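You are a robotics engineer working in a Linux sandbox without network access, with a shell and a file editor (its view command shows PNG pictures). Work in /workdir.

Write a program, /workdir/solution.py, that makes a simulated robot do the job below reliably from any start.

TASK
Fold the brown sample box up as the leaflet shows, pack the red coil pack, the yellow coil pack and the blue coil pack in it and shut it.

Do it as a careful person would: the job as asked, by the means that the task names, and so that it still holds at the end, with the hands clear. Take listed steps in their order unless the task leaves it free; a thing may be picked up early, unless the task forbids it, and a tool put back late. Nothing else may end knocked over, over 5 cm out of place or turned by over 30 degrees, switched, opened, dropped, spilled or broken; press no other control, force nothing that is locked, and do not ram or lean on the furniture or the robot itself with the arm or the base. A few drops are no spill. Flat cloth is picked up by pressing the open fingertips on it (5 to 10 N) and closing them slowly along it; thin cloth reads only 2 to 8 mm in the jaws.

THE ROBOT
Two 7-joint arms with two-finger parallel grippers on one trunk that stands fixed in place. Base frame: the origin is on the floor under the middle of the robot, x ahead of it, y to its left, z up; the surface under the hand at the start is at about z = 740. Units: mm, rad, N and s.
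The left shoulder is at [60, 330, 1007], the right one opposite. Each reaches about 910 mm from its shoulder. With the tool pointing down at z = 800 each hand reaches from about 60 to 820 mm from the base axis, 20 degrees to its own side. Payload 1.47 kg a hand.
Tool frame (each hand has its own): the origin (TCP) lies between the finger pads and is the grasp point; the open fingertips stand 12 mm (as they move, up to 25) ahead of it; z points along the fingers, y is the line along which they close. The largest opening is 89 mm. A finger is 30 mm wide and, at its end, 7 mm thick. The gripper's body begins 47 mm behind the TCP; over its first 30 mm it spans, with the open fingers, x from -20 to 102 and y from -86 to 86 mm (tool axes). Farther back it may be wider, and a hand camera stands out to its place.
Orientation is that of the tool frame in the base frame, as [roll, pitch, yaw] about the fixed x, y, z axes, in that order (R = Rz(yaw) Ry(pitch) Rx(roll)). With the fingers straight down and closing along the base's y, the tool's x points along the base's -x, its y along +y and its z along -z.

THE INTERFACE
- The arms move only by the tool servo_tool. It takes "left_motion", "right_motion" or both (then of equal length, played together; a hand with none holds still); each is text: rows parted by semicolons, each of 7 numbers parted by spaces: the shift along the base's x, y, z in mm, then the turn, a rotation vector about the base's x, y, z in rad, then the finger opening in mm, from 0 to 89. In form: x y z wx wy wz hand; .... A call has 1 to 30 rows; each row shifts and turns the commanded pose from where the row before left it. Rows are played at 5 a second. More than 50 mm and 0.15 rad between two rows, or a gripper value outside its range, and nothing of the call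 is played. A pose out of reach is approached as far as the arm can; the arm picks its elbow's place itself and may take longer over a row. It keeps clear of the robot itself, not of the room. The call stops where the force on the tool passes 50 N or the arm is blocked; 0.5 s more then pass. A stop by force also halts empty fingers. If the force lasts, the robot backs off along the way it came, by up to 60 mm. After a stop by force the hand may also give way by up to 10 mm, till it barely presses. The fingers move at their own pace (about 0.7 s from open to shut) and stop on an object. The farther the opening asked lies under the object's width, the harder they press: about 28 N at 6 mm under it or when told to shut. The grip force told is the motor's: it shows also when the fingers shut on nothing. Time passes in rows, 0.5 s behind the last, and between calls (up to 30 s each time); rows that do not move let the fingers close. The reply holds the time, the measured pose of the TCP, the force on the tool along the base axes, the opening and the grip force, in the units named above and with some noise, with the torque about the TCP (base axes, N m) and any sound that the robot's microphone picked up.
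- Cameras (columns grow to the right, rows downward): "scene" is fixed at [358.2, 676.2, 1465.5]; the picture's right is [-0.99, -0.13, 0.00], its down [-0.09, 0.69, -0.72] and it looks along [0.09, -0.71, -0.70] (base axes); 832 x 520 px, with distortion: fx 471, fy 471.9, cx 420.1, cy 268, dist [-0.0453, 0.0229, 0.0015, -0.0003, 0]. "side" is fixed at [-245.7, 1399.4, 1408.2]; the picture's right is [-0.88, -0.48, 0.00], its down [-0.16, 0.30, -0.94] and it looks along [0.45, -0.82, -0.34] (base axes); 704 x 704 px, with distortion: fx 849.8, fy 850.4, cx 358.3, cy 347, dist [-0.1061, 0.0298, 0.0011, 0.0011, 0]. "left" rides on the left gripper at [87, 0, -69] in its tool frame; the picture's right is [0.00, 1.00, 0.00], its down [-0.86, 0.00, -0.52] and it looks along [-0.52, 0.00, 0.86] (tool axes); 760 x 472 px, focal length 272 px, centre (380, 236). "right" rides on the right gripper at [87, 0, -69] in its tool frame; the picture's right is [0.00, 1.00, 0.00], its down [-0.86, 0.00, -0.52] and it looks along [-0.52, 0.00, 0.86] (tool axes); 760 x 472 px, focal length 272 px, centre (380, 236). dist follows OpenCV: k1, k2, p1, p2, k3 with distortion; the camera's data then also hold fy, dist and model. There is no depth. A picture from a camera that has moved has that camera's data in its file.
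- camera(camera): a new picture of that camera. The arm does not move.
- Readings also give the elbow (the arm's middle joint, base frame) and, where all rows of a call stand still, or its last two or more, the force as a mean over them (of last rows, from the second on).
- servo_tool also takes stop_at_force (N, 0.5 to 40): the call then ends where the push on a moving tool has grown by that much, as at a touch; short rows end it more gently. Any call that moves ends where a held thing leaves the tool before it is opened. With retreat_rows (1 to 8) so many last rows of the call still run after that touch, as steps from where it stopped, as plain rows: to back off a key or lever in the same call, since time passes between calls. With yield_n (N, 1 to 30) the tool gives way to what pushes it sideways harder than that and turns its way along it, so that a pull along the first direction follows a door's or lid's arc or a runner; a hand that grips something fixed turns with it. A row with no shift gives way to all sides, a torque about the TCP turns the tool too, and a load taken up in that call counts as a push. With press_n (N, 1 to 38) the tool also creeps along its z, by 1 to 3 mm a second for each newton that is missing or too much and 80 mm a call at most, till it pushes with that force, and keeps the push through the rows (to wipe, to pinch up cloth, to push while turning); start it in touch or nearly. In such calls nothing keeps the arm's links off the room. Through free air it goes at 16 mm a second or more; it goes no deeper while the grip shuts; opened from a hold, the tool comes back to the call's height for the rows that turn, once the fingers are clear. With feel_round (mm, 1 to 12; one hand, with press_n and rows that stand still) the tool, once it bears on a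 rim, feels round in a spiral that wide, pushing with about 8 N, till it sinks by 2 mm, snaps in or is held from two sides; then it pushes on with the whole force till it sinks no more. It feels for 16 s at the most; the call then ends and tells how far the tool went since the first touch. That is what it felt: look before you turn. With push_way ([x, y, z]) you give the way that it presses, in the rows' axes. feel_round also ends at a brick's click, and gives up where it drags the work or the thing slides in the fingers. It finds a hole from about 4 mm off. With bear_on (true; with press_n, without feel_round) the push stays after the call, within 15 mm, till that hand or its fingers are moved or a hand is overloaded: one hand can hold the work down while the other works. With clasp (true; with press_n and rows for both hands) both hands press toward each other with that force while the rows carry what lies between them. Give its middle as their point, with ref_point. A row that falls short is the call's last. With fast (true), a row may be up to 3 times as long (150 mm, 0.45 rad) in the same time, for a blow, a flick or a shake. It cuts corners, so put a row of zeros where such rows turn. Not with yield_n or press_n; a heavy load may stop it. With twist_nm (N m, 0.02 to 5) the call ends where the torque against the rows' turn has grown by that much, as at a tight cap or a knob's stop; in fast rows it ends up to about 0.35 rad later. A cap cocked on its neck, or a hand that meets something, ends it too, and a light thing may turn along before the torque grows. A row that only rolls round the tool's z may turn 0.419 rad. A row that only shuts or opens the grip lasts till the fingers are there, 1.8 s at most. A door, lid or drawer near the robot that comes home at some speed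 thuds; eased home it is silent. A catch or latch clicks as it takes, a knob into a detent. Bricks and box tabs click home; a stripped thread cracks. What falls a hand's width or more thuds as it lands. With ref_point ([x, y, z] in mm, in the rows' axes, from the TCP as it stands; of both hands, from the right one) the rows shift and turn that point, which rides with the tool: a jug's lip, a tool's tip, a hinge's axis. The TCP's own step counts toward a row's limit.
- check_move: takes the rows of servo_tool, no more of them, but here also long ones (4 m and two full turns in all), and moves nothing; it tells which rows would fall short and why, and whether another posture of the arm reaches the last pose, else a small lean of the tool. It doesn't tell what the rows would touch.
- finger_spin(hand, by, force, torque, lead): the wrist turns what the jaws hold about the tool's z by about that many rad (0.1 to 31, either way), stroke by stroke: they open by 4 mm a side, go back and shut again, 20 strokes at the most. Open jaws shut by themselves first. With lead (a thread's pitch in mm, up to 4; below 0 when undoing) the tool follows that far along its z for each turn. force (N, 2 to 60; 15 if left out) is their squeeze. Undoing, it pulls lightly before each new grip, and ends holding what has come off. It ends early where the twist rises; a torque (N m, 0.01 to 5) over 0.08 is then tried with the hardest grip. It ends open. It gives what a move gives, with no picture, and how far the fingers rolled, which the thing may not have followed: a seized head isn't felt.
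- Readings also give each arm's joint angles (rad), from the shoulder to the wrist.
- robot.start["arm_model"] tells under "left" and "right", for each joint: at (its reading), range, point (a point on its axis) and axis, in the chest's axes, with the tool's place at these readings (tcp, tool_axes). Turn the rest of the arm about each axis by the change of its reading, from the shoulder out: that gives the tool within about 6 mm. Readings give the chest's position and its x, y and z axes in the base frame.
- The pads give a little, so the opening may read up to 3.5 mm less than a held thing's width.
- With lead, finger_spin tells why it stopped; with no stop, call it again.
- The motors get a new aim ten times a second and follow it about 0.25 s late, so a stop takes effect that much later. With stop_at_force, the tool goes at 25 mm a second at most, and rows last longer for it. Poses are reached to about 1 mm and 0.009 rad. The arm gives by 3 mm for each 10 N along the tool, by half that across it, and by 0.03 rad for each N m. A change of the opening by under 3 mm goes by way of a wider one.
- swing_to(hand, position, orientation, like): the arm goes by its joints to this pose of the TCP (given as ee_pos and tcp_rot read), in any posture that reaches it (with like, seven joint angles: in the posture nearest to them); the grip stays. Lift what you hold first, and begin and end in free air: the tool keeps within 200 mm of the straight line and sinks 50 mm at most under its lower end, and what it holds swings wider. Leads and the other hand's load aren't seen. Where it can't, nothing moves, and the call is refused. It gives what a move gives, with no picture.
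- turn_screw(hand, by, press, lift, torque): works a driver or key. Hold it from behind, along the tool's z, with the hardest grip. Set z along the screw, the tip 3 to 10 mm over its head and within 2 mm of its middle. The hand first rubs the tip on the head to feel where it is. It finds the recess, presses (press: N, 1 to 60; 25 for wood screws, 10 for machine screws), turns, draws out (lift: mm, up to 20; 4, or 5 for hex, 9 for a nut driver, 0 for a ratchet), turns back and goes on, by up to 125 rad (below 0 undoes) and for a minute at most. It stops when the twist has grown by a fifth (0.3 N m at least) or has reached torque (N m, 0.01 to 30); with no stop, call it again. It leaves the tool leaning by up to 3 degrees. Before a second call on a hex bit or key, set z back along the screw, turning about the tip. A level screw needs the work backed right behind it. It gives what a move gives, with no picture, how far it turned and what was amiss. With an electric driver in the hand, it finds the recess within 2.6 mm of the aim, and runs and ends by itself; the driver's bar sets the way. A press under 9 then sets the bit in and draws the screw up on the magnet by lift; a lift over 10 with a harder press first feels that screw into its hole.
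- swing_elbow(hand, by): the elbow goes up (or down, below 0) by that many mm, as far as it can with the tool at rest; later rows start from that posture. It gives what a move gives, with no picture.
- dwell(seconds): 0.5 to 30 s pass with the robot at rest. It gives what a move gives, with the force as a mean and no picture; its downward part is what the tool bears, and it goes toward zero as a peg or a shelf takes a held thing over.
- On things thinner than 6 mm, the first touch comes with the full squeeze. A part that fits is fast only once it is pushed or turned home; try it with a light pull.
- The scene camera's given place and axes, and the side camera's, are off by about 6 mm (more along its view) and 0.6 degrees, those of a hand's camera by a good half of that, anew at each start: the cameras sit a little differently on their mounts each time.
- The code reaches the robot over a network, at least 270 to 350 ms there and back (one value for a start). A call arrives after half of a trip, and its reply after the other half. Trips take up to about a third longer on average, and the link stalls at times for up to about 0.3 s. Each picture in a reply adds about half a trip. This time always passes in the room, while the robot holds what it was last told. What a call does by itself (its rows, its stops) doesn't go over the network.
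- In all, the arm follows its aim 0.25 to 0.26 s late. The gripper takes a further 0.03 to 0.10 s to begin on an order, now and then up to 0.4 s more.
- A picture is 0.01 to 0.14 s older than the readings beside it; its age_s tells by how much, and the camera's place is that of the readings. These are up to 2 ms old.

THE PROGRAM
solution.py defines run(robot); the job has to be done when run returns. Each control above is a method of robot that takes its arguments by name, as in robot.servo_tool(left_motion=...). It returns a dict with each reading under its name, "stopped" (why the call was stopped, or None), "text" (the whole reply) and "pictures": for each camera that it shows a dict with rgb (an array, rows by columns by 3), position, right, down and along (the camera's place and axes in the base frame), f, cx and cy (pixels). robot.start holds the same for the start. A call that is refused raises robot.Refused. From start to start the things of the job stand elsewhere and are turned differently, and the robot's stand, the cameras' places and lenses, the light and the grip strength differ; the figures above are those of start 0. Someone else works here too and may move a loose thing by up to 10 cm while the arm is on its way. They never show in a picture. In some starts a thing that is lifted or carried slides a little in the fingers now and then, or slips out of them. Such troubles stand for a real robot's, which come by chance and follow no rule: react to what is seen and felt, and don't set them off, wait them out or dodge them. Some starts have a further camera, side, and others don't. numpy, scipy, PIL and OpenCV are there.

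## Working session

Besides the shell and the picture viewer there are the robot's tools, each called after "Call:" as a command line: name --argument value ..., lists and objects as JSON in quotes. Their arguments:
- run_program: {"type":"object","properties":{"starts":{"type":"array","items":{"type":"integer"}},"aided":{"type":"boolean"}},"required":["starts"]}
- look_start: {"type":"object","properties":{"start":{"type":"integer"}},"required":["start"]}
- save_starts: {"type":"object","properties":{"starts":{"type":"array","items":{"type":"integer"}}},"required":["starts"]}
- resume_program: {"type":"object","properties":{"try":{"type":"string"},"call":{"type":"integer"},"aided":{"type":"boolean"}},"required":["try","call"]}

Start 0 reads:
t: 0.0
left_ee_pos: [389.6, 40.6, 1082.6]
left_tcp_rot: [-3.142, 0.0, 3.141]
left_contact_force: [0.6, 0.3, -0.4]
left_torque: [-0.02, 0.0, -0.01]
left_opening: 89.0
left_grasp_force: 0.1
left_joint angles: [0.705, -0.136, 0.014, 1.859, 0.002, 1.419, -2.423]
left_elbow: [68.8, 320.6, 1305.6]
right_ee_pos: [428.0, -448.9, 1035.4]
right_tcp_rot: [3.142, 0.0, -3.14]
right_contact_force: [-0.5, -0.1, 0.8]
right_torque: [0.0, 0.0, 0.04]
right_opening: 88.8
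right_grasp_force: 0.1
right_joint angles: [-1.244, -0.464, 0.766, 2.15, 0.325, 1.347, 2.534]
right_elbow: [62.5, -225.8, 1283.2]
chest position: [-0.1, 0.2, 1006.9]
chest axes: [[1.0, 0.0004, 0.0], [-0.0004, 1.0, 0.0], [0.0, 0.0, 1.0]]
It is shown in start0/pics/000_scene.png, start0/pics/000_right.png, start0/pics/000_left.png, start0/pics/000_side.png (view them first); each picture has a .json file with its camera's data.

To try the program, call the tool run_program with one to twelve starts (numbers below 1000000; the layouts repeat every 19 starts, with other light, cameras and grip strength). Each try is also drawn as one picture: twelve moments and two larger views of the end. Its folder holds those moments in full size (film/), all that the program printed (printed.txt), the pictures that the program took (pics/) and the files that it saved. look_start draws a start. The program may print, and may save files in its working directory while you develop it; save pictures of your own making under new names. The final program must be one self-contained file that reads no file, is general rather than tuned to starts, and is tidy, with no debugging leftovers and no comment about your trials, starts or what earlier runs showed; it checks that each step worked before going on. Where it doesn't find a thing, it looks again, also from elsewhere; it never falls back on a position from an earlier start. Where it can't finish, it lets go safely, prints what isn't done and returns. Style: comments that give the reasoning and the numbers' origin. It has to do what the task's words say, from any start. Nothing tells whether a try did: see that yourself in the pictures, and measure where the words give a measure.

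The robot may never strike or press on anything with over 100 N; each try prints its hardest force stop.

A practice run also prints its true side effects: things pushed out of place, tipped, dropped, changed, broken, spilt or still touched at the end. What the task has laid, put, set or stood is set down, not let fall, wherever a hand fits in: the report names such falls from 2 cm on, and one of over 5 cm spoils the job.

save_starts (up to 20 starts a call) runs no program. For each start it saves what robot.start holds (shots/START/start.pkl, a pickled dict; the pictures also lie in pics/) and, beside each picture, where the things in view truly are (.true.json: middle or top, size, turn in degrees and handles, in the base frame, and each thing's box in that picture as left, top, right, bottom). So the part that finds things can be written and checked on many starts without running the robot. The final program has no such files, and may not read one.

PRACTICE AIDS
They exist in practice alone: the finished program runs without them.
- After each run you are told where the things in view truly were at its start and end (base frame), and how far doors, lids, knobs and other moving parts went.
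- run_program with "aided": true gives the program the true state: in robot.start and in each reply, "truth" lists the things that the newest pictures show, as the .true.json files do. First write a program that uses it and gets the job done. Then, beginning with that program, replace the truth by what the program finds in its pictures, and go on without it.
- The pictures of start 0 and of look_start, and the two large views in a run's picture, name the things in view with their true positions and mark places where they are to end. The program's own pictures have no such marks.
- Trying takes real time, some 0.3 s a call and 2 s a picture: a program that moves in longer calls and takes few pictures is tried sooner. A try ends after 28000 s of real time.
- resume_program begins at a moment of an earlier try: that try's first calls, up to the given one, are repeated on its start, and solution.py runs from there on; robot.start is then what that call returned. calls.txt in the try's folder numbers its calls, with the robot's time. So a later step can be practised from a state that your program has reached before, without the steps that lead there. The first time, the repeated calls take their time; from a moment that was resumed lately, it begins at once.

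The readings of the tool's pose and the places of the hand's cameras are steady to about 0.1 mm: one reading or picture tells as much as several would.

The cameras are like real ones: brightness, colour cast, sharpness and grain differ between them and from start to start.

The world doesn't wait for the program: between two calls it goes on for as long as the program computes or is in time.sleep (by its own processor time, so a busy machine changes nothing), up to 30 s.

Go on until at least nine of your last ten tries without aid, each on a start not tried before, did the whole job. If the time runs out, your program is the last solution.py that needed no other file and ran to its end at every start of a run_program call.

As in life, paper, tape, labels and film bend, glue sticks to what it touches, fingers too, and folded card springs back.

```bash
cd /workdir; ls -laR . | head -50; nproc; free -g; python3 -V; cat start0/pics/*.json | head -150
```

```text
.:
total 16
drwxr-xr-x  4 agent agent 4096 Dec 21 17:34 .
drwxr-xr-x 22 root  root  4096 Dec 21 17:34 ..
drwxr-xr-x  2 agent agent 4096 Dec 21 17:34 pics
drwxr-xr-x  3 agent agent 4096 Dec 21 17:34 start0

./pics:
total 8
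drwxr-xr-x 2 agent agent 4096 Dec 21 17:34 .
drwxr-xr-x 4 agent agent 4096 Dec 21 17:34 ..

./start0:
total 12
drwxr-xr-x 3 agent agent 4096 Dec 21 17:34 .
drwxr-xr-x 4 agent agent 4096 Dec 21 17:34 ..
drwxr-xr-x 2 agent agent 4096 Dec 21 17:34 pics

./start0/pics:
total 2032
drwxr-xr-x 2 agent agent   4096 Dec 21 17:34 .
drwxr-xr-x 3 agent agent   4096 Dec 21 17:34 ..
-rw-r--r-- 1 agent agent    191 Jan  1  1970 000_left.json
-rw-r--r-- 1 agent agent 449219 Jan  1  1970 000_left.png
-rw-r--r-- 1 agent agent    194 Jan  1  1970 000_right.json
-rw-r--r-- 1 agent agent 447672 Jan  1  1970 000_right.png
-rw-r--r-- 1 agent agent    275 Jan  1  1970 000_scene.json
-rw-r--r-- 1 agent agent 538802 Jan  1  1970 000_scene.png
-rw-r--r-- 1 agent agent    276 Jan  1  1970 000_side.json
-rw-r--r-- 1 agent agent 611607 Jan  1  1970 000_side.png
2
               total        used        free      shared  buff/cache   available
Mem:               3           0           3           0           0           3
Swap:              0           0           0
Python 3.13.15
{"position": [303.0, 40.5, 1152.2], "right": [-0.0025, 1.0, -0.0002], "down": [0.857, 0.0023, 0.5154], "along": [0.5154, 0.0011, -0.857], "f": 272.3, "cx": 380.0, "cy": 236.0, "age_s": 0.128}{"position": [342.2, -449.8, 1104.4], "right": [-0.0033, 1.0, -0.0003], "down": [0.8565, 0.003, 0.5161], "along": [0.5161, 0.0015, -0.8565], "f": 272.3, "cx": 380.0, "cy": 236.0, "age_s": 0.103}{"position": [358.2, 676.2, 1465.5], "right": [-0.9918, -0.128, 0.0], "down": [-0.0893, 0.6921, -0.7163], "along": [0.0917, -0.7104, -0.6978], "f": 471.0, "cx": 420.1, "cy": 268.0, "fy": 471.9, "dist": [-0.0453, 0.0229, 0.0015, -0.0003, 0], "model": "radial", "age_s": 0.127}{"position": [-245.7, 1399.4, 1408.2], "right": [-0.8759, -0.4825, 0.0],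 "down": [-0.1645, 0.2986, -0.9401], "along": [0.4536, -0.8234, -0.341], "f": 849.8, "cx": 358.3, "cy": 347.0, "fy": 850.4, "dist": [-0.1061, 0.0298, 0.0011, 0.0011, 0], "model": "radial", "age_s": 0.114}
```

View /workdir/start0/pics/000_scene.png

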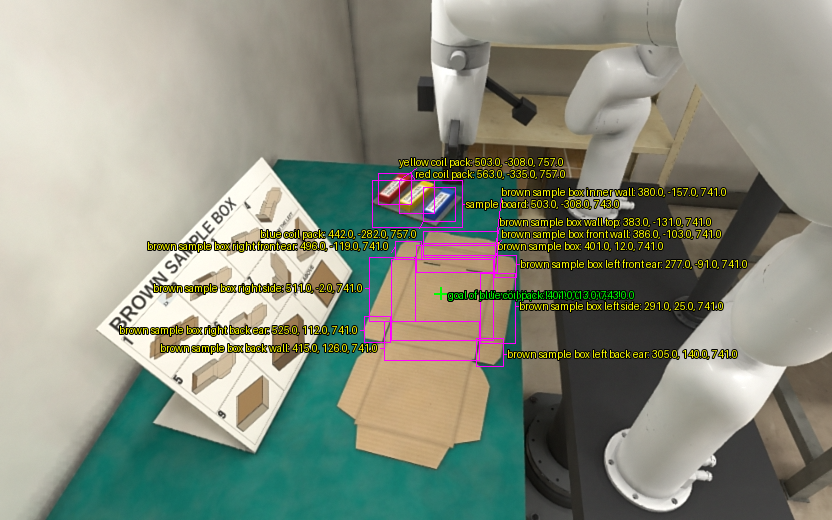

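View /workdir/start0/pics/000_right.png

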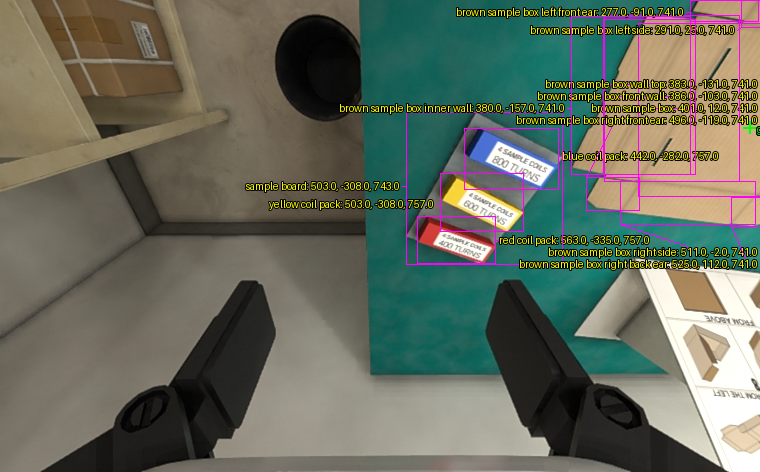

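View /workdir/start0/pics/000_left.png

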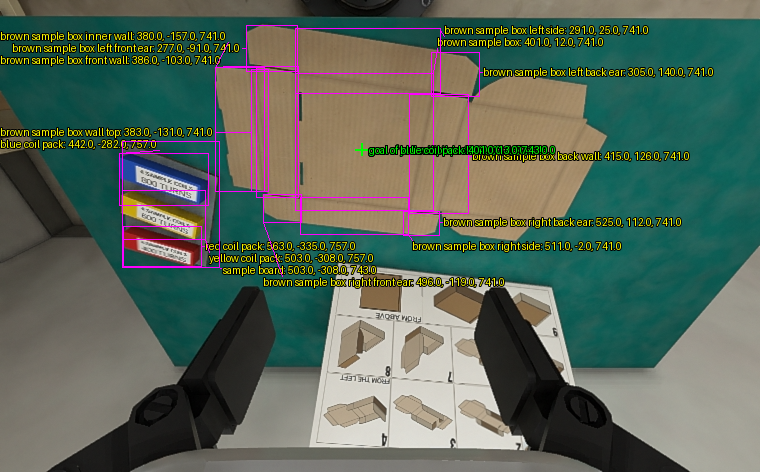

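View /workdir/start0/pics/000_side.png

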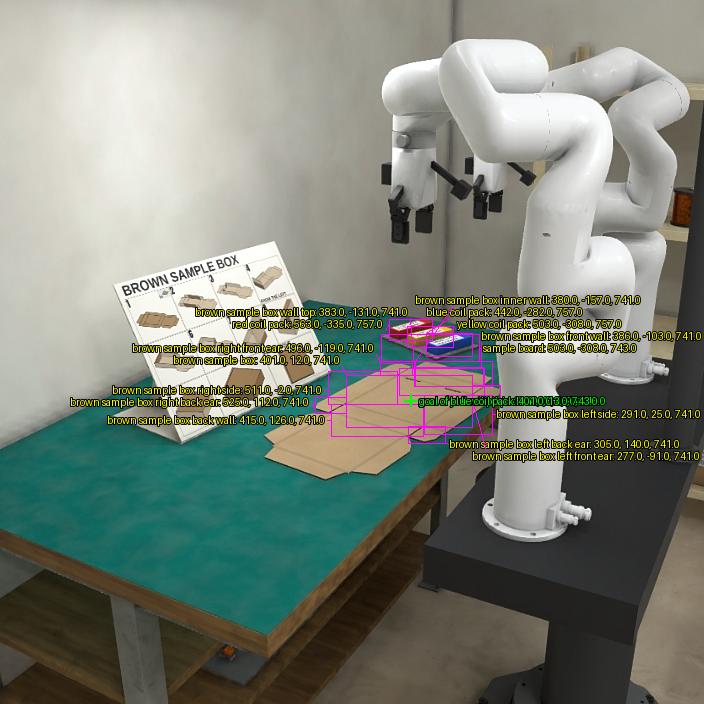

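Call:
save_starts --starts '[0,1,2,3,4,5,6,7,8,9,10,11,12,13,14,15,16,17,18]'

```text
shots/0: start.pkl, pics/000_scene.true.json, pics/000_right.true.json, pics/000_left.true.json, pics/000_side.true.json
shots/1: start.pkl, pics/000_scene.true.json, pics/000_right.true.json, pics/000_left.true.json, pics/000_side.true.json
shots/2: start.pkl, pics/000_scene.true.json, pics/000_right.true.json, pics/000_left.true.json, pics/000_side.true.json
shots/3: start.pkl, pics/000_scene.true.json, pics/000_right.true.json, pics/000_left.true.json, pics/000_side.true.json
shots/4: start.pkl, pics/000_scene.true.json, pics/000_right.true.json, pics/000_left.true.json, pics/000_side.true.json
shots/5: start.pkl, pics/000_scene.true.json, pics/000_right.true.json, pics/000_left.true.json, pics/000_side.true.json
shots/6: start.pkl, pics/000_scene.true.json, pics/000_right.true.json, pics/000_left.true.json, pics/000_side.true.json
shots/7: start.pkl, pics/000_scene.true.json, pics/000_right.true.json, pics/000_left.true.json, pics/000_side.true.json
shots/8: start.pkl, pics/000_scene.true.json, pics/000_right.true.json, pics/000_left.true.json, pics/000_side.true.json
shots/9: start.pkl, pics/000_scene.true.json, pics/000_right.true.json, pics/000_left.true.json, pics/000_side.true.json
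shots/10: start.pkl, pics/000_scene.true.json, pics/000_right.true.json, pics/000_left.true.json, pics/000_side.true.json
shots/11: start.pkl, pics/000_scene.true.json, pics/000_right.true.json, pics/000_left.true.json, pics/000_side.true.json
shots/12: start.pkl, pics/000_scene.true.json, pics/000_right.true.json, pics/000_left.true.json, pics/000_side.true.json
shots/13: start.pkl, pics/000_scene.true.json, pics/000_right.true.json, pics/000_left.true.json, pics/000_side.true.json
shots/14: start.pkl, pics/000_scene.true.json, pics/000_right.true.json, pics/000_left.true.json, pics/000_side.true.json
shots/15: start.pkl, pics/000_scene.true.json, pics/000_right.true.json, pics/000_left.true.json, pics/000_side.true.json
shots/16: start.pkl, pics/000_scene.true.json, pics/000_right.true.json, pics/000_left.true.json, pics/000_side.true.json
shots/17: start.pkl, pics/000_scene.true.json, pics/000_right.true.json, pics/000_left.true.json, pics/000_side.true.json
shots/18: start.pkl, pics/000_scene.true.json, pics/000_right.true.json, pics/000_left.true.json, pics/000_side.true.json
```

```bash
cd /workdir; ls -R shots/0; cat shots/0/pics/000_left.true.json; echo; python3 -c "
import pickle
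d=pickle.load(open('shots/0/start.pkl','rb'))
for k,v in d.items():
    if k=='pictures':
        for c,p in v.items(): print(c,{a:(b if a!='rgb' else b.shape) for a,b in p.items()})
    else: print(k,':',v)
"; pip list 2>/dev/null
```

```text
shots/0:
pics
start.pkl

shots/0/pics:
000_left.json
000_left.png
000_left.true.json
000_right.json
000_right.png
000_right.true.json
000_scene.json
000_scene.png
000_scene.true.json
000_side.json
000_side.png
000_side.true.json
{"time_s": 0.0, "things": [{"name": "brown sample box", "centre": [401.0, 12.0, 741.0], "size": [173.0, 183.0, 3.0], "yaw": -7.0, "tilt": 0, "foot_top_z": [740.0, 743.0], "box": [295, 73, 433, 210]}, {"name": "red coil pack", "centre": [563.0, -335.0, 757.0], "size": [110.0, 34.0, 22.0], "yaw": 69.0, "tilt": 0, "foot_top_z": [746.0, 768.0], "box": [123, 226, 201, 266]}, {"name": "brown sample box inside", "top": [401.0, 13.0, 743.0], "size": [146.0, 146.0], "yaw": -7.0}, {"name": "yellow coil pack", "centre": [503.0, -308.0, 757.0], "size": [110.0, 34.0, 22.0], "yaw": 64.0, "tilt": 0, "foot_top_z": [746.0, 768.0], "box": [122, 190, 205, 239]}, {"name": "blue coil pack", "centre": [442.0, -282.0, 757.0], "size": [110.0, 34.0, 22.0], "yaw": 68.0, "tilt": 0, "foot_top_z": [746.0, 768.0], "box": [119, 153, 208, 205]}, {"name": "sample board", "centre": [503.0, -308.0, 743.0], "size": [135.0, 190.0, 6.0], "yaw": 67.0, "tilt": 0, "foot_top_z": [740.0, 746.0], "box": [122, 141, 219, 267]}, {"name": "brown sample box back wall", "centre": [415.0, 126.0, 741.0], "moves": "turns", "axis": [0.99, -0.12, 0.0], "pivot": [412.0, 102.0, 741.0], "now": -0.0, "shut_open": [90.0, 0.0], "box": [409, 94, 468, 213]}, {"name": "brown sample box left side", "centre": [291.0, 25.0, 741.0], "moves": "turns", "axis": [0.12, 0.99, 0.0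], "pivot": [315.0, 22.0, 741.0], "now": 0.0, "shut_open": [90.0, 0.0], "box": [295, 28, 440, 93]}, {"name": "brown sample box right side", "centre": [511.0, -2.0, 741.0], "moves": "turns", "axis": [-0.12, -0.99, 0.0], "pivot": [487.0, 1.0, 741.0], "now": 0.0, "shut_open": [90.0, 0.0], "box": [300, 197, 408, 234]}, {"name": "brown sample box left back ear", "centre": [305.0, 140.0, 741.0], "handles": [[317.0, 159.0, 741.0]], "moves": "turns", "axis": [0.99, -0.12, 0.0], "pivot": [301.0, 113.0, 741.0], "now": 0.0, "shut_open": [90.0, 0.0], "box": [431, 52, 479, 96]}, {"name": "brown sample box front wall", "centre": [386.0, -103.0, 741.0], "moves": "turns", "axis": [-0.99, 0.12, 0.0], "pivot": [389.0, -79.0, 741.0], "now": -0.0, "shut_open": [90.0, 0.0], "box": [256, 66, 298, 197]}, {"name": "brown sample box right back ear", "centre": [525.0, 112.0, 741.0], "handles": [[523.0, 133.0, 741.0]], "moves": "turns", "axis": [0.99, -0.12, 0.0], "pivot": [522.0, 85.0, 741.0], "now": 0.0, "shut_open": [90.0, 0.0], "box": [403, 211, 439, 235]}, {"name": "brown sample box wall top", "centre": [383.0, -131.0, 741.0], "moves": "turns", "axis": [-0.99, 0.12, 0.0], "pivot": [383.0, -127.0, 741.0], "now": -0.0, "shut_open": [90.0, 0.0], "box": [251, 69, 268, 191]}, {"name": "brown sample box left front ear", "centre": [277.0, -91.0, 741.0], "handles": [[283.0, -115.0, 741.0]], "moves": "turns", "axis": [-0.99, 0.12, 0.0], "pivot": [279.0, -62.0, 741.0], "now": -0.0, "shut_open": [90.0, 0.0], "box": [246, 25, 297, 71]}, {"name": "brown sample box right front ear", "centre": [496.0, -119.0, 741.0], "handles": [[489.0, -141.0, 741.0]], "moves": "turns", "axis": [-0.99, 0.12, 0.0], "pivot": [500.0, -90.0, 741.0], "now": -0.0, "shut_open": [90.0, 0.0], "box": [263, 194, 301, 222]}, {"name":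 "brown sample box inner wall", "centre": [380.0, -157.0, 741.0], "handles": [[378.0, -173.0, 741.0]], "moves": "turns", "axis": [-0.99, 0.12, 0.0], "pivot": [383.0, -134.0, 741.0], "now": 0.0, "shut_open": [90.0, 0.0], "box": [215, 67, 264, 191]}]}
stopped : None
text : t: 0.0
left_ee_pos: [389.6, 40.6, 1082.6]
left_tcp_rot: [-3.142, 0.0, 3.141]
left_contact_force: [0.6, 0.3, -0.4]
left_torque: [-0.02, 0.0, -0.01]
left_opening: 89.0
left_grasp_force: 0.1
left_joint angles: [0.705, -0.136, 0.014, 1.859, 0.002, 1.419, -2.423]
left_elbow: [68.8, 320.6, 1305.6]
right_ee_pos: [428.0, -448.9, 1035.4]
right_tcp_rot: [3.142, 0.0, -3.14]
right_contact_force: [-0.5, -0.1, 0.8]
right_torque: [0.0, 0.0, 0.04]
right_opening: 88.8
right_grasp_force: 0.1
right_joint angles: [-1.244, -0.464, 0.766, 2.15, 0.325, 1.347, 2.534]
right_elbow: [62.5, -225.8, 1283.2]
chest position: [-0.1, 0.2, 1006.9]
chest axes: [[1.0, 0.0004, 0.0], [-0.0004, 1.0, 0.0], [0.0, 0.0, 1.0]]
t : 0.0
left_ee_pos : [389.6, 40.6, 1082.6]
left_tcp_rot : [-3.142, 0.0, 3.141]
left_contact_force : [0.6, 0.3, -0.4]
left_torque : [-0.02, 0.0, -0.01]
left_opening : 89.0
left_grasp_force : 0.1
left_joint angles : [0.705, -0.136, 0.014, 1.859, 0.002, 1.419, -2.423]
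left_elbow : [68.8, 320.6, 1305.6]
right_ee_pos : [428.0, -448.9, 1035.4]
right_tcp_rot : [3.142, 0.0, -3.14]
right_contact_force : [-0.5, -0.1, 0.8]
right_torque : [0.0, 0.0, 0.04]
right_opening : 88.8
right_grasp_force : 0.1
right_joint angles : [-1.244, -0.464, 0.766, 2.15, 0.325, 1.347, 2.534]
right_elbow : [62.5, -225.8, 1283.2]
chest position : [-0.1, 0.2, 1006.9]
chest axes : [[1.0, 0.0004, 0.0], [-0.0004, 1.0, 0.0], [0.0, 0.0, 1.0]]
scene {'position': array([ 358.2,  676.2, 1465.5]), 'right': array([-0.9918, -0.128 ,  0.    ]), 'down': array([-0.0893,  0.6921, -0.7163]), 'along': array([ 0.0917, -0.7104, -0.6978]), 'f': 471.0, 'cx': 420.1, 'cy': 268.0, 'fy': 471.9, 'dist': array([-0.0453,  0.0229,  0.0015, -0.0003,  0.    ]), 'model': 'radial', 'age_s': 0.127, 'rgb': (520, 832, 3)}
right {'position': array([ 342.2, -449.8, 1104.4]), 'right': array([-3.3e-03,  1.0e+00, -3.0e-04]), 'down': array([0.8565, 0.003 , 0.5161]), 'along': array([ 0.5161,  0.0015, -0.8565]), 'f': 272.3, 'cx': 380.0, 'cy': 236.0, 'age_s': 0.103, 'rgb': (472, 760, 3)}
left {'position': array([ 303. ,   40.5, 1152.2]), 'right': array([-2.5e-03,  1.0e+00, -2.0e-04]), 'down': array([0.857 , 0.0023, 0.5154]), 'along': array([ 0.5154,  0.0011, -0.857 ]), 'f': 272.3, 'cx': 380.0, 'cy': 236.0, 'age_s': 0.128, 'rgb': (472, 760, 3)}
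side {'position': array([-245.7, 1399.4, 1408.2]), 'right': array([-0.8759, -0.4825,  0.    ]), 'down': array([-0.1645,  0.2986, -0.9401]), 'along': array([ 0.4536, -0.8234, -0.341 ]), 'f': 849.8, 'cx': 358.3, 'cy': 347.0, 'fy': 850.4, 'dist': array([-0.1061,  0.0298,  0.0011,  0.0011,  0.    ]), 'model': 'radial', 'age_s': 0.114, 'rgb': (704, 704, 3)}
arm_model : {'left': {'at': [0.70459, -0.13614, 0.01484, 1.85843, 0.00192, 1.41913, -2.42217], 'range': [[-3.05433, 3.05433], [-2.02458, 2.05949], [-3.05433, 3.05433], [-0.05236, 3.15905], [-3.05433, 3.05433], [-1.65806, 3.10669], [-3.05433, 3.05433]], 'point': [[60.0, 330.0, 0.0], [60.0, 330.0, 0.0], [29.7, 355.7, 290.3], [68.8, 321.5, 297.4], [332.3, 90.6, 322.3], [332.3, 90.6, 322.3], [389.5, 40.6, 225.3]], 'axis': [[0.0, 0.0, -1.0], [0.6478, 0.7618, 0.0], [0.1034, -0.0879, -0.9908], [0.6589, 0.7523, 0.002], [-0.7438, 0.6511, 0.151], [0.6586, 0.7525, 0.0001], [-0.0001, 0.0, 1.0]], 'slides': [False, False, False, False, False, False, False], 'tcp': [389.5, 40.6, 75.5], 'tool_axes': [[-1.0, -0.0003, -0.0001], [-0.0003, 1.0, 0.0], [0.0001, 0.0, -1.0]]}, 'right': {'at': [-1.24442, -0.46356, 0.76672, 2.15042, 0.32428, 1.34792, 2.53369], 'range': [[-3.05433, 3.05433], [-2.02458, 2.05949], [-3.05433, 3.05433], [-0.05236, 3.15905], [-3.05433, 3.05433], [-1.65806, 3.10669], [-3.05433, 3.05433]], 'point': [[60.0, -330.0, 0.0], [60.0, -330.0, 0.0], [18.0, -205.9, 262.1], [63.3, -226.2, 279.0], [365.1, -405.8, 275.1], [365.1, -405.8, 275.1], [427.6, -449.2, 178.2]], 'axis': [[0.0, 0.0, 1.0], [0.9472, 0.3206, 0.0], [-0.1434, 0.4236, 0.8944], [0.4832, 0.8187, -0.3102], [0.8011, -0.5564, -0.2205], [0.5706, 0.8213, 0.0005], [0.0007, 0.0001, -1.0]], 'slides': [False, False, False, False, False, False, False], 'tcp': [427.7, -449.2, 28.4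], 'tool_axes': [[-1.0, -0.0008, -0.0007], [-0.0008, 1.0, 0.0001], [0.0007, 0.0001, -1.0]]}}
```

```bash
cd /workdir; cat > lay.py <<'E'
import json,pickle,glob
for s in range(19):
    T={}
    for f in glob.glob(f'shots/{s}/pics/*.true.json'):
        for t in json.load(open(f))['things']: T[t['name']]=t
    d=pickle.load(open(f'shots/{s}/start.pkl','rb'))
    b=T['brown sample box']
    print(s,b['centre'],b['size'],b['yaw'],T['brown sample box inside']['size'],'| board',T['sample board']['centre'],T['sample board']['yaw'],T['red coil pack']['size'], '|',d['left_ee_pos'],d['right_ee_pos'],d['chest position'], list(d['pictures']))
    print('    ',[ (n,t.get('centre'),t.get('yaw'),t.get('size')) for n,t in T.items() if not n.startswith('brown') and n!='sample board'])
    print('    ',[ (n[17:],t.get('now')) for n,t in T.items() if n.startswith('brown')])
E
python3 lay.py
python3 -c "
from PIL import Image
for cam,(w,h) in (('scene',(624,390)),('left',(570,354))):
    im=Image.new('RGB',(w*3,h*4))
    for i in range(12):
        im.paste(Image.open(f'shots/{i}/pics/000_{cam}.png').resize((w,h),Image.LANCZOS),((i%3)*w,(i//3)*h))
    im.save(f'pics/m_{cam}.png')
"
```

```text
0 [401.0, 12.0, 741.0] [173.0, 183.0, 3.0] -7.0 [146.0, 146.0] | board [503.0, -308.0, 743.0] 67.0 [110.0, 34.0, 22.0] | [389.6, 40.6, 1082.6] [428.0, -448.9, 1035.4] [-0.1, 0.2, 1006.9] ['scene', 'right', 'left', 'side']
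     [('red coil pack', [563.0, -335.0, 757.0], 69.0, [110.0, 34.0, 22.0]), ('yellow coil pack', [503.0, -308.0, 757.0], 64.0, [110.0, 34.0, 22.0]), ('blue coil pack', [442.0, -282.0, 757.0], 68.0, [110.0, 34.0, 22.0])]
     [('', None), ('inside', None), ('back wall', -0.0), ('left side', 0.0), ('right side', 0.0), ('left back ear', 0.0), ('front wall', -0.0), ('right back ear', 0.0), ('wall top', -0.0), ('left front ear', -0.0), ('right front ear', -0.0), ('inner wall', 0.0)]
1 [414.0, 152.0, 741.0] [173.0, 183.0, 3.0] -31.0 [146.0, 146.0] | board [514.0, -166.0, 743.0] -87.0 [110.0, 34.0, 22.0] | [436.6, 153.3, 1069.1] [468.4, -228.4, 973.3] [-0.1, 0.0, 1007.0] ['scene', 'right', 'left', 'side']
     [('red coil pack', [448.0, -169.0, 757.0], -85.0, [110.0, 34.0, 22.0]), ('yellow coil pack', [514.0, -166.0, 757.0], -90.0, [110.0, 34.0, 22.0]), ('blue coil pack', [580.0, -162.0, 757.0], -86.0, [110.0, 34.0, 22.0])]
     [('', None), ('inside', None), ('right front ear', -0.0), ('right side', 0.0), ('back wall', -0.0), ('left side', 0.0), ('front wall', -0.0), ('right back ear', 0.0), ('inner wall', 0.0), ('wall top', -0.0), ('left back ear', 0.0), ('left front ear', -0.0)]
2 [420.0, 192.0, 741.0] [173.0, 183.0, 3.0] 15.0 [146.0, 146.0] | board [493.0, -198.0, 743.0] 69.0 [110.0, 34.0, 22.0] | [438.7, 147.1, 1016.4] [463.5, -170.3, 1001.9] [0.0, 0.2, 1007.2] ['scene', 'right', 'left', 'side']
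     [('red coil pack', [555.0, -222.0, 757.0], 71.0, [110.0, 34.0, 22.0]), ('yellow coil pack', [493.0, -198.0, 757.0], 66.0, [110.0, 34.0, 22.0]), ('blue coil pack', [431.0, -175.0, 757.0], 70.0, [110.0, 34.0, 22.0]), ('box leaflet', [718.0, 156.0, 873.0], -84.0, [420.0, 193.0, 265.0])]
     [('', None), ('inside', None), ('front wall', -0.0), ('wall top', -0.0), ('right side', 0.0), ('inner wall', 0.0), ('right front ear', -0.0), ('left side', 0.0), ('left front ear', -0.0), ('back wall', -0.0), ('right back ear', 0.0)]
3 [472.0, 227.0, 741.0] [173.0, 183.0, 3.0] 31.0 [146.0, 146.0] | board [563.0, -160.0, 743.0] 59.0 [110.0, 34.0, 22.0] | [371.1, 125.4, 1078.6] [408.8, -216.9, 1062.1] [-0.1, -0.0, 1007.1] ['scene', 'right', 'left', 'side']
     [('red coil pack', [620.0, -195.0, 757.0], 61.0, [110.0, 34.0, 22.0]), ('yellow coil pack', [563.0, -160.0, 757.0], 56.0, [110.0, 34.0, 22.0]), ('blue coil pack', [507.0, -126.0, 757.0], 60.0, [110.0, 34.0, 22.0])]
     [('', None), ('inside', None), ('left side', 0.0), ('left front ear', -0.0), ('left back ear', 0.0), ('front wall', -0.0), ('wall top', -0.0), ('inner wall', 0.0), ('back wall', -0.0), ('right side', 0.0), ('right front ear', -0.0), ('left lid wing', 0.0)]
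4 [421.0, 64.0, 741.0] [173.0, 183.0, 3.0] 29.0 [146.0, 146.0] | board [608.0, -224.0, 743.0] -128.0 [110.0, 34.0, 22.0] | [446.1, 123.5, 1041.8] [486.8, -259.6, 997.2] [0.0, 0.1, 1006.9] ['scene', 'right', 'left', 'side']
     [('red coil pack', [556.0, -183.0, 757.0], -126.0, [110.0, 34.0, 22.0]), ('yellow coil pack', [608.0, -224.0, 757.0], -131.0, [110.0, 34.0, 22.0]), ('blue coil pack', [660.0, -265.0, 757.0], -127.0, [110.0, 34.0, 22.0])]
     [('', None), ('inside', None), ('right side', 0.0), ('inner wall', 0.0), ('back wall', -0.0), ('right back ear', 0.0), ('wall top', -0.0), ('left front ear', -0.0), ('front wall', -0.0), ('left side', 0.0), ('right front ear', -0.0), ('left back ear', 0.0)]
5 [469.0, 231.0, 741.0] [173.0, 183.0, 3.0] 31.0 [146.0, 146.0] | board [445.0, -133.0, 743.0] 35.0 [110.0, 34.0, 22.0] | [402.6, 228.3, 1039.0] [558.2, -183.5, 974.6] [-0.1, -0.0, 1006.9] ['scene', 'right', 'left', 'side']
     [('red coil pack', [482.0, -188.0, 757.0], 37.0, [110.0, 34.0, 22.0]), ('yellow coil pack', [445.0, -133.0, 757.0], 32.0, [110.0, 34.0, 22.0]), ('blue coil pack', [407.0, -79.0, 757.0], 36.0, [110.0, 34.0, 22.0])]
     [('', None), ('inside', None), ('left side', 0.0), ('left back ear', 0.0), ('back wall', -0.0), ('left front ear', -0.0), ('front wall', -0.0), ('right side', -0.0), ('wall top', -0.0), ('right back ear', 0.0), ('inner wall', 0.0), ('left lid wing', 0.0)]
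6 [419.0, 110.0, 741.0] [173.0, 183.0, 3.0] -14.0 [146.0, 146.0] | board [477.0, -232.0, 743.0] 43.0 [110.0, 34.0, 22.0] | [379.7, 96.3, 1081.0] [470.6, -274.1, 974.5] [-0.0, -0.0, 1007.1] ['scene', 'right', 'left', 'side']
     [('red coil pack', [522.0, -280.0, 757.0], 45.0, [110.0, 34.0, 22.0]), ('yellow coil pack', [477.0, -232.0, 757.0], 40.0, [110.0, 34.0, 22.0]), ('blue coil pack', [432.0, -184.0, 757.0], 44.0, [110.0, 34.0, 22.0])]
     [('', None), ('inside', None), ('inner wall', 0.0), ('right front ear', -0.0), ('left side', 0.0), ('wall top', -0.0), ('front wall', -0.0), ('left front ear', -0.0), ('back wall', -0.0), ('right side', 0.0), ('left back ear', 0.0), ('right back ear', 0.0)]
7 [439.0, 64.0, 741.0] [173.0, 183.0, 3.0] -12.0 [146.0, 146.0] | board [606.0, -293.0, 743.0] -4.0 [110.0, 34.0, 22.0] | [457.5, 70.8, 1038.7] [451.6, -356.2, 995.2] [-0.0, -0.1, 1007.0] ['scene', 'right', 'left', 'side']
     [('red coil pack', [600.0, -359.0, 757.0], -2.0, [110.0, 34.0, 22.0]), ('yellow coil pack', [606.0, -293.0, 757.0], -7.0, [110.0, 34.0, 22.0]), ('blue coil pack', [611.0, -228.0, 757.0], -3.0, [110.0, 34.0, 22.0]), ('box leaflet', [694.0, 94.0, 873.0], -96.0, [420.0, 193.0, 265.0])]
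     [('', None), ('inside', None), ('right side', 0.0), ('back wall', -0.0), ('front wall', -0.0), ('left side', 0.0), ('right back ear', 0.0), ('wall top', -0.0), ('right front ear', -0.0), ('left back ear', 0.0), ('left front ear', -0.0)]Traceback (most recent call last):
  File "/workdir/lay.py", line 8, in <module>
    print(s,b['centre'],b['size'],b['yaw'],T['brown sample box inside']['size'],'| board',T['sample board']['centre'],T['sample board']['yaw'],T['red coil pack']['size'], '|',d['left_ee_pos'],d['right_ee_pos'],d['chest position'], list(d['pictures']))
                                                                                          ~^^^^^^^^^^^^^^^^
KeyError: 'sample board'
```

View /workdir/pics/m_scene.png

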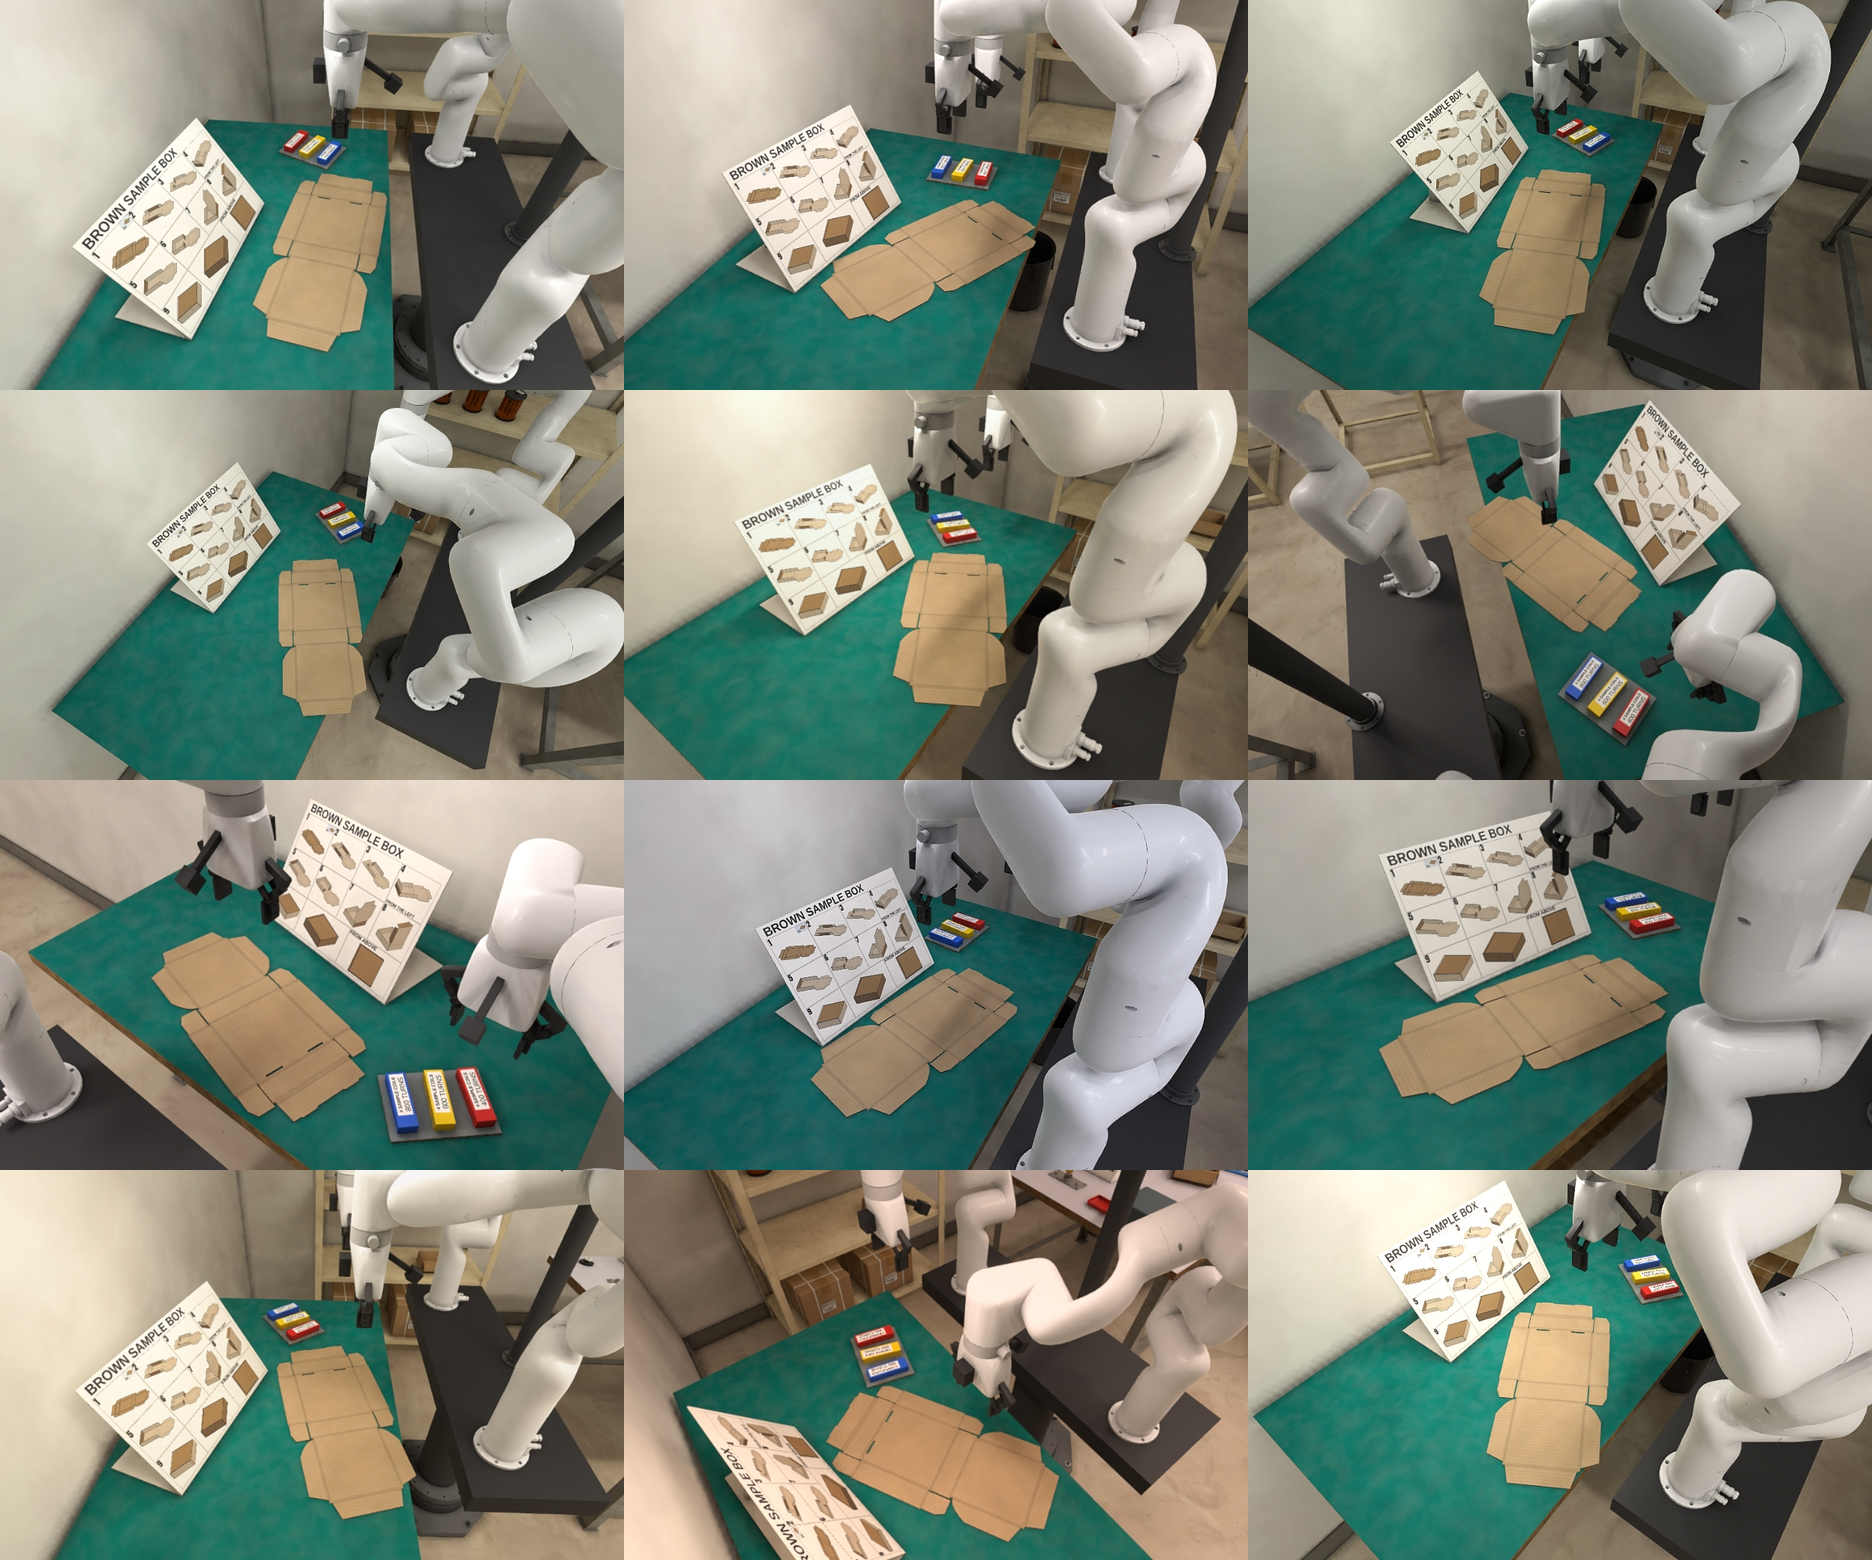

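```bash
cd /workdir; cat > lay.py <<'E'
import json,pickle,glob
for s in range(19):
    T={}
    for f in glob.glob(f'shots/{s}/pics/*.true.json'):
        for t in json.load(open(f))['things']: T[t['name']]=t
    d=pickle.load(open(f'shots/{s}/start.pkl','rb'))
    b=T['brown sample box']
    y=T['yellow coil pack']
    l=T.get('box leaflet',{})
    print(s,b['centre'],b['yaw'],'| yel',y['centre'],y['yaw'],'| leaf',l.get('centre'),l.get('yaw'),'|',d['left_ee_pos'],d['right_ee_pos'],d['chest position'][2], len(d['pictures']), d['pictures']['scene']['position'])
E
python3 lay.py
cat > solution.py <<'E'
import numpy as np, json
from scipy.spatial.transform import Rotation as Ro
def R(rpy): return Ro.from_euler('xyz',rpy).as_matrix()
def go(robot,st,hand,p,Rt,op=89):
    p0=np.array(st[hand+'_ee_pos']);R0=R(st[hand+'_tcp_rot'])
    d=np.array(p)-p0; w=Ro.from_matrix(Rt@R0.T).as_rotvec()
    n=int(max(np.linalg.norm(d)/45,np.linalg.norm(w)/0.14))+1
    row=' '.join('%.4f'%v for v in list(d/n)+list(w/n)+[op])
    r=robot.servo_tool(**{hand+'_motion':';'.join([row]*n)})
    print(r['text']); print(list(r['pictures']))
    return r
def run(robot):
    st=robot.start
    D=R([np.pi,0,np.pi])
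    Ry=lambda a:Ro.from_rotvec([0,np.radians(a),0]).as_matrix()
    seen={}
    def cam(c):
        r=robot.camera(camera=c)
        for t in r.get('truth',[]): seen[t['name']]=t
        return r
    # camera straight down
    for y in (-80,60,200,330):
        st=go(robot,st,'left',[440,y,900],Ry(31)@D); cam('left')
    st=go(robot,st,'left',[480,130,960],Ry(-20)@D); cam('left')
    for y,z in ((60,960),(220,960),(220,860),(60,860)):
        st=go(robot,st,'left',[530,y,z],Ry(-25)@D); cam('left')
    st=go(robot,st,'left',[400,60,1000],D,0); 
    for c in ('left','side','scene'): cam(c)
    for t in seen.values(): print(t)
E
```

```text
0 [401.0, 12.0, 741.0] -7.0 | yel [503.0, -308.0, 757.0] 64.0 | leaf None None | [389.6, 40.6, 1082.6] [428.0, -448.9, 1035.4] 1006.9 4 [ 358.2  676.2 1465.5]
1 [414.0, 152.0, 741.0] -31.0 | yel [514.0, -166.0, 757.0] -90.0 | leaf None None | [436.6, 153.3, 1069.1] [468.4, -228.4, 973.3] 1007.0 4 [  95.  1134.3 1521.4]
2 [420.0, 192.0, 741.0] 15.0 | yel [493.0, -198.0, 757.0] 66.0 | leaf [718.0, 156.0, 873.0] -84.0 | [438.7, 147.1, 1016.4] [463.5, -170.3, 1001.9] 1007.2 4 [  96.9  825.5 1452.2]
3 [472.0, 227.0, 741.0] 31.0 | yel [563.0, -160.0, 757.0] 56.0 | leaf None None | [371.1, 125.4, 1078.6] [408.8, -216.9, 1062.1] 1007.1 4 [ 249.7  713.9 1663.2]
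4 [421.0, 64.0, 741.0] 29.0 | yel [608.0, -224.0, 757.0] -131.0 | leaf None None | [446.1, 123.5, 1041.8] [486.8, -259.6, 997.2] 1006.9 4 [  35.7  736.6 1384.5]
5 [469.0, 231.0, 741.0] 31.0 | yel [445.0, -133.0, 757.0] 32.0 | leaf None None | [402.6, 228.3, 1039.0] [558.2, -183.5, 974.6] 1006.9 4 [ 261.1 -343.6 1671.6]
6 [419.0, 110.0, 741.0] -14.0 | yel [477.0, -232.0, 757.0] 40.0 | leaf None None | [379.7, 96.3, 1081.0] [470.6, -274.1, 974.5] 1007.1 4 [ -51.8 -376.1 1523.2]
7 [439.0, 64.0, 741.0] -12.0 | yel [606.0, -293.0, 757.0] -7.0 | leaf [694.0, 94.0, 873.0] -96.0 | [457.5, 70.8, 1038.7] [451.6, -356.2, 995.2] 1007.0 4 [  63.6  700.5 1438. ]
8 [465.0, 137.0, 741.0] -14.0 | yel [588.0, -254.0, 757.0] -116.0 | leaf [730.0, 96.0, 873.0] -95.0 | [446.4, 122.5, 1044.5] [409.8, -215.2, 1072.7] 1007.0 4 [ -88.4  715.9 1363.2]
9 [468.0, 164.0, 741.0] 15.0 | yel [600.0, -154.0, 757.0] -148.0 | leaf None None | [411.9, 210.8, 1041.2] [433.9, -160.9, 1040.5] 1006.9 4 [ 490.6  869.1 1456.9]
10 [550.0, 43.0, 741.0] 29.0 | yel [461.0, -238.0, 757.0] -18.0 | leaf None None | [440.6, 140.9, 983.0] [407.1, -220.5, 1078.9] 1006.9 4 [ 782.7  464.8 1650.5]
11 [488.0, 240.0, 741.0] 33.0 | yel [456.0, -172.0, 757.0] -128.0 | leaf None None | [409.5, 215.9, 1082.5] [440.6, -141.4, 1014.8] 1007.1 4 [  53.9  756.5 1537.9]
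12 [354.0, 6.0, 741.0] 9.0 | yel [381.0, -302.0, 757.0] 85.0 | leaf [663.0, 198.0, 873.0] -98.0 | [524.0, -14.1, 999.9] [478.8, -451.5, 990.2] 1007.0 4 [ 589.6  586.1 1565.1]
13 [438.0, 199.0, 741.0] -13.0 | yel [516.0, -154.0, 757.0] -70.0 | leaf [708.0, 184.0, 873.0] -89.0 | [490.8, 210.4, 988.2] [437.8, -150.5, 1050.1] 1006.9 4 [ 694.2  783.8 1465.8]
14 [356.0, 130.0, 741.0] 10.0 | yel [394.0, -269.0, 757.0] -38.0 | leaf [693.0, 147.0, 873.0] -94.0 | [443.4, 133.1, 1023.7] [453.2, -315.1, 1028.0] 1007.0 4 [-119.  -431.9 1541.1]
15 [527.0, 96.0, 741.0] -11.0 | yel [511.0, -234.0, 757.0] -170.0 | leaf None None | [449.9, 108.8, 1051.2] [544.5, -360.7, 1038.3] 1006.9 4 [  94.6 -627.3 1341. ]
16 [411.0, 236.0, 741.0] -30.0 | yel [495.0, -180.0, 757.0] 156.0 | leaf None None | [430.4, 170.4, 1074.6] [428.8, -173.8, 1064.3] 1007.0 4 [ 161.1  860.7 1437.1]
17 [491.0, 174.0, 741.0] 14.0 | yel [491.0, -198.0, 757.0] 67.0 | leaf None None | [447.4, 118.1, 1059.9] [412.4, -209.6, 1018.8] 1007.0 4 [  39.3  775.3 1392.3]
18 [370.0, 82.0, 741.0] -18.0 | yel [367.0, -286.0, 757.0] -165.0 | leaf None None | [388.9, 45.4, 1082.6] [429.5, -292.0, 1042.3] 1007.1 4 [ 186.1  683.  1506. ]
```

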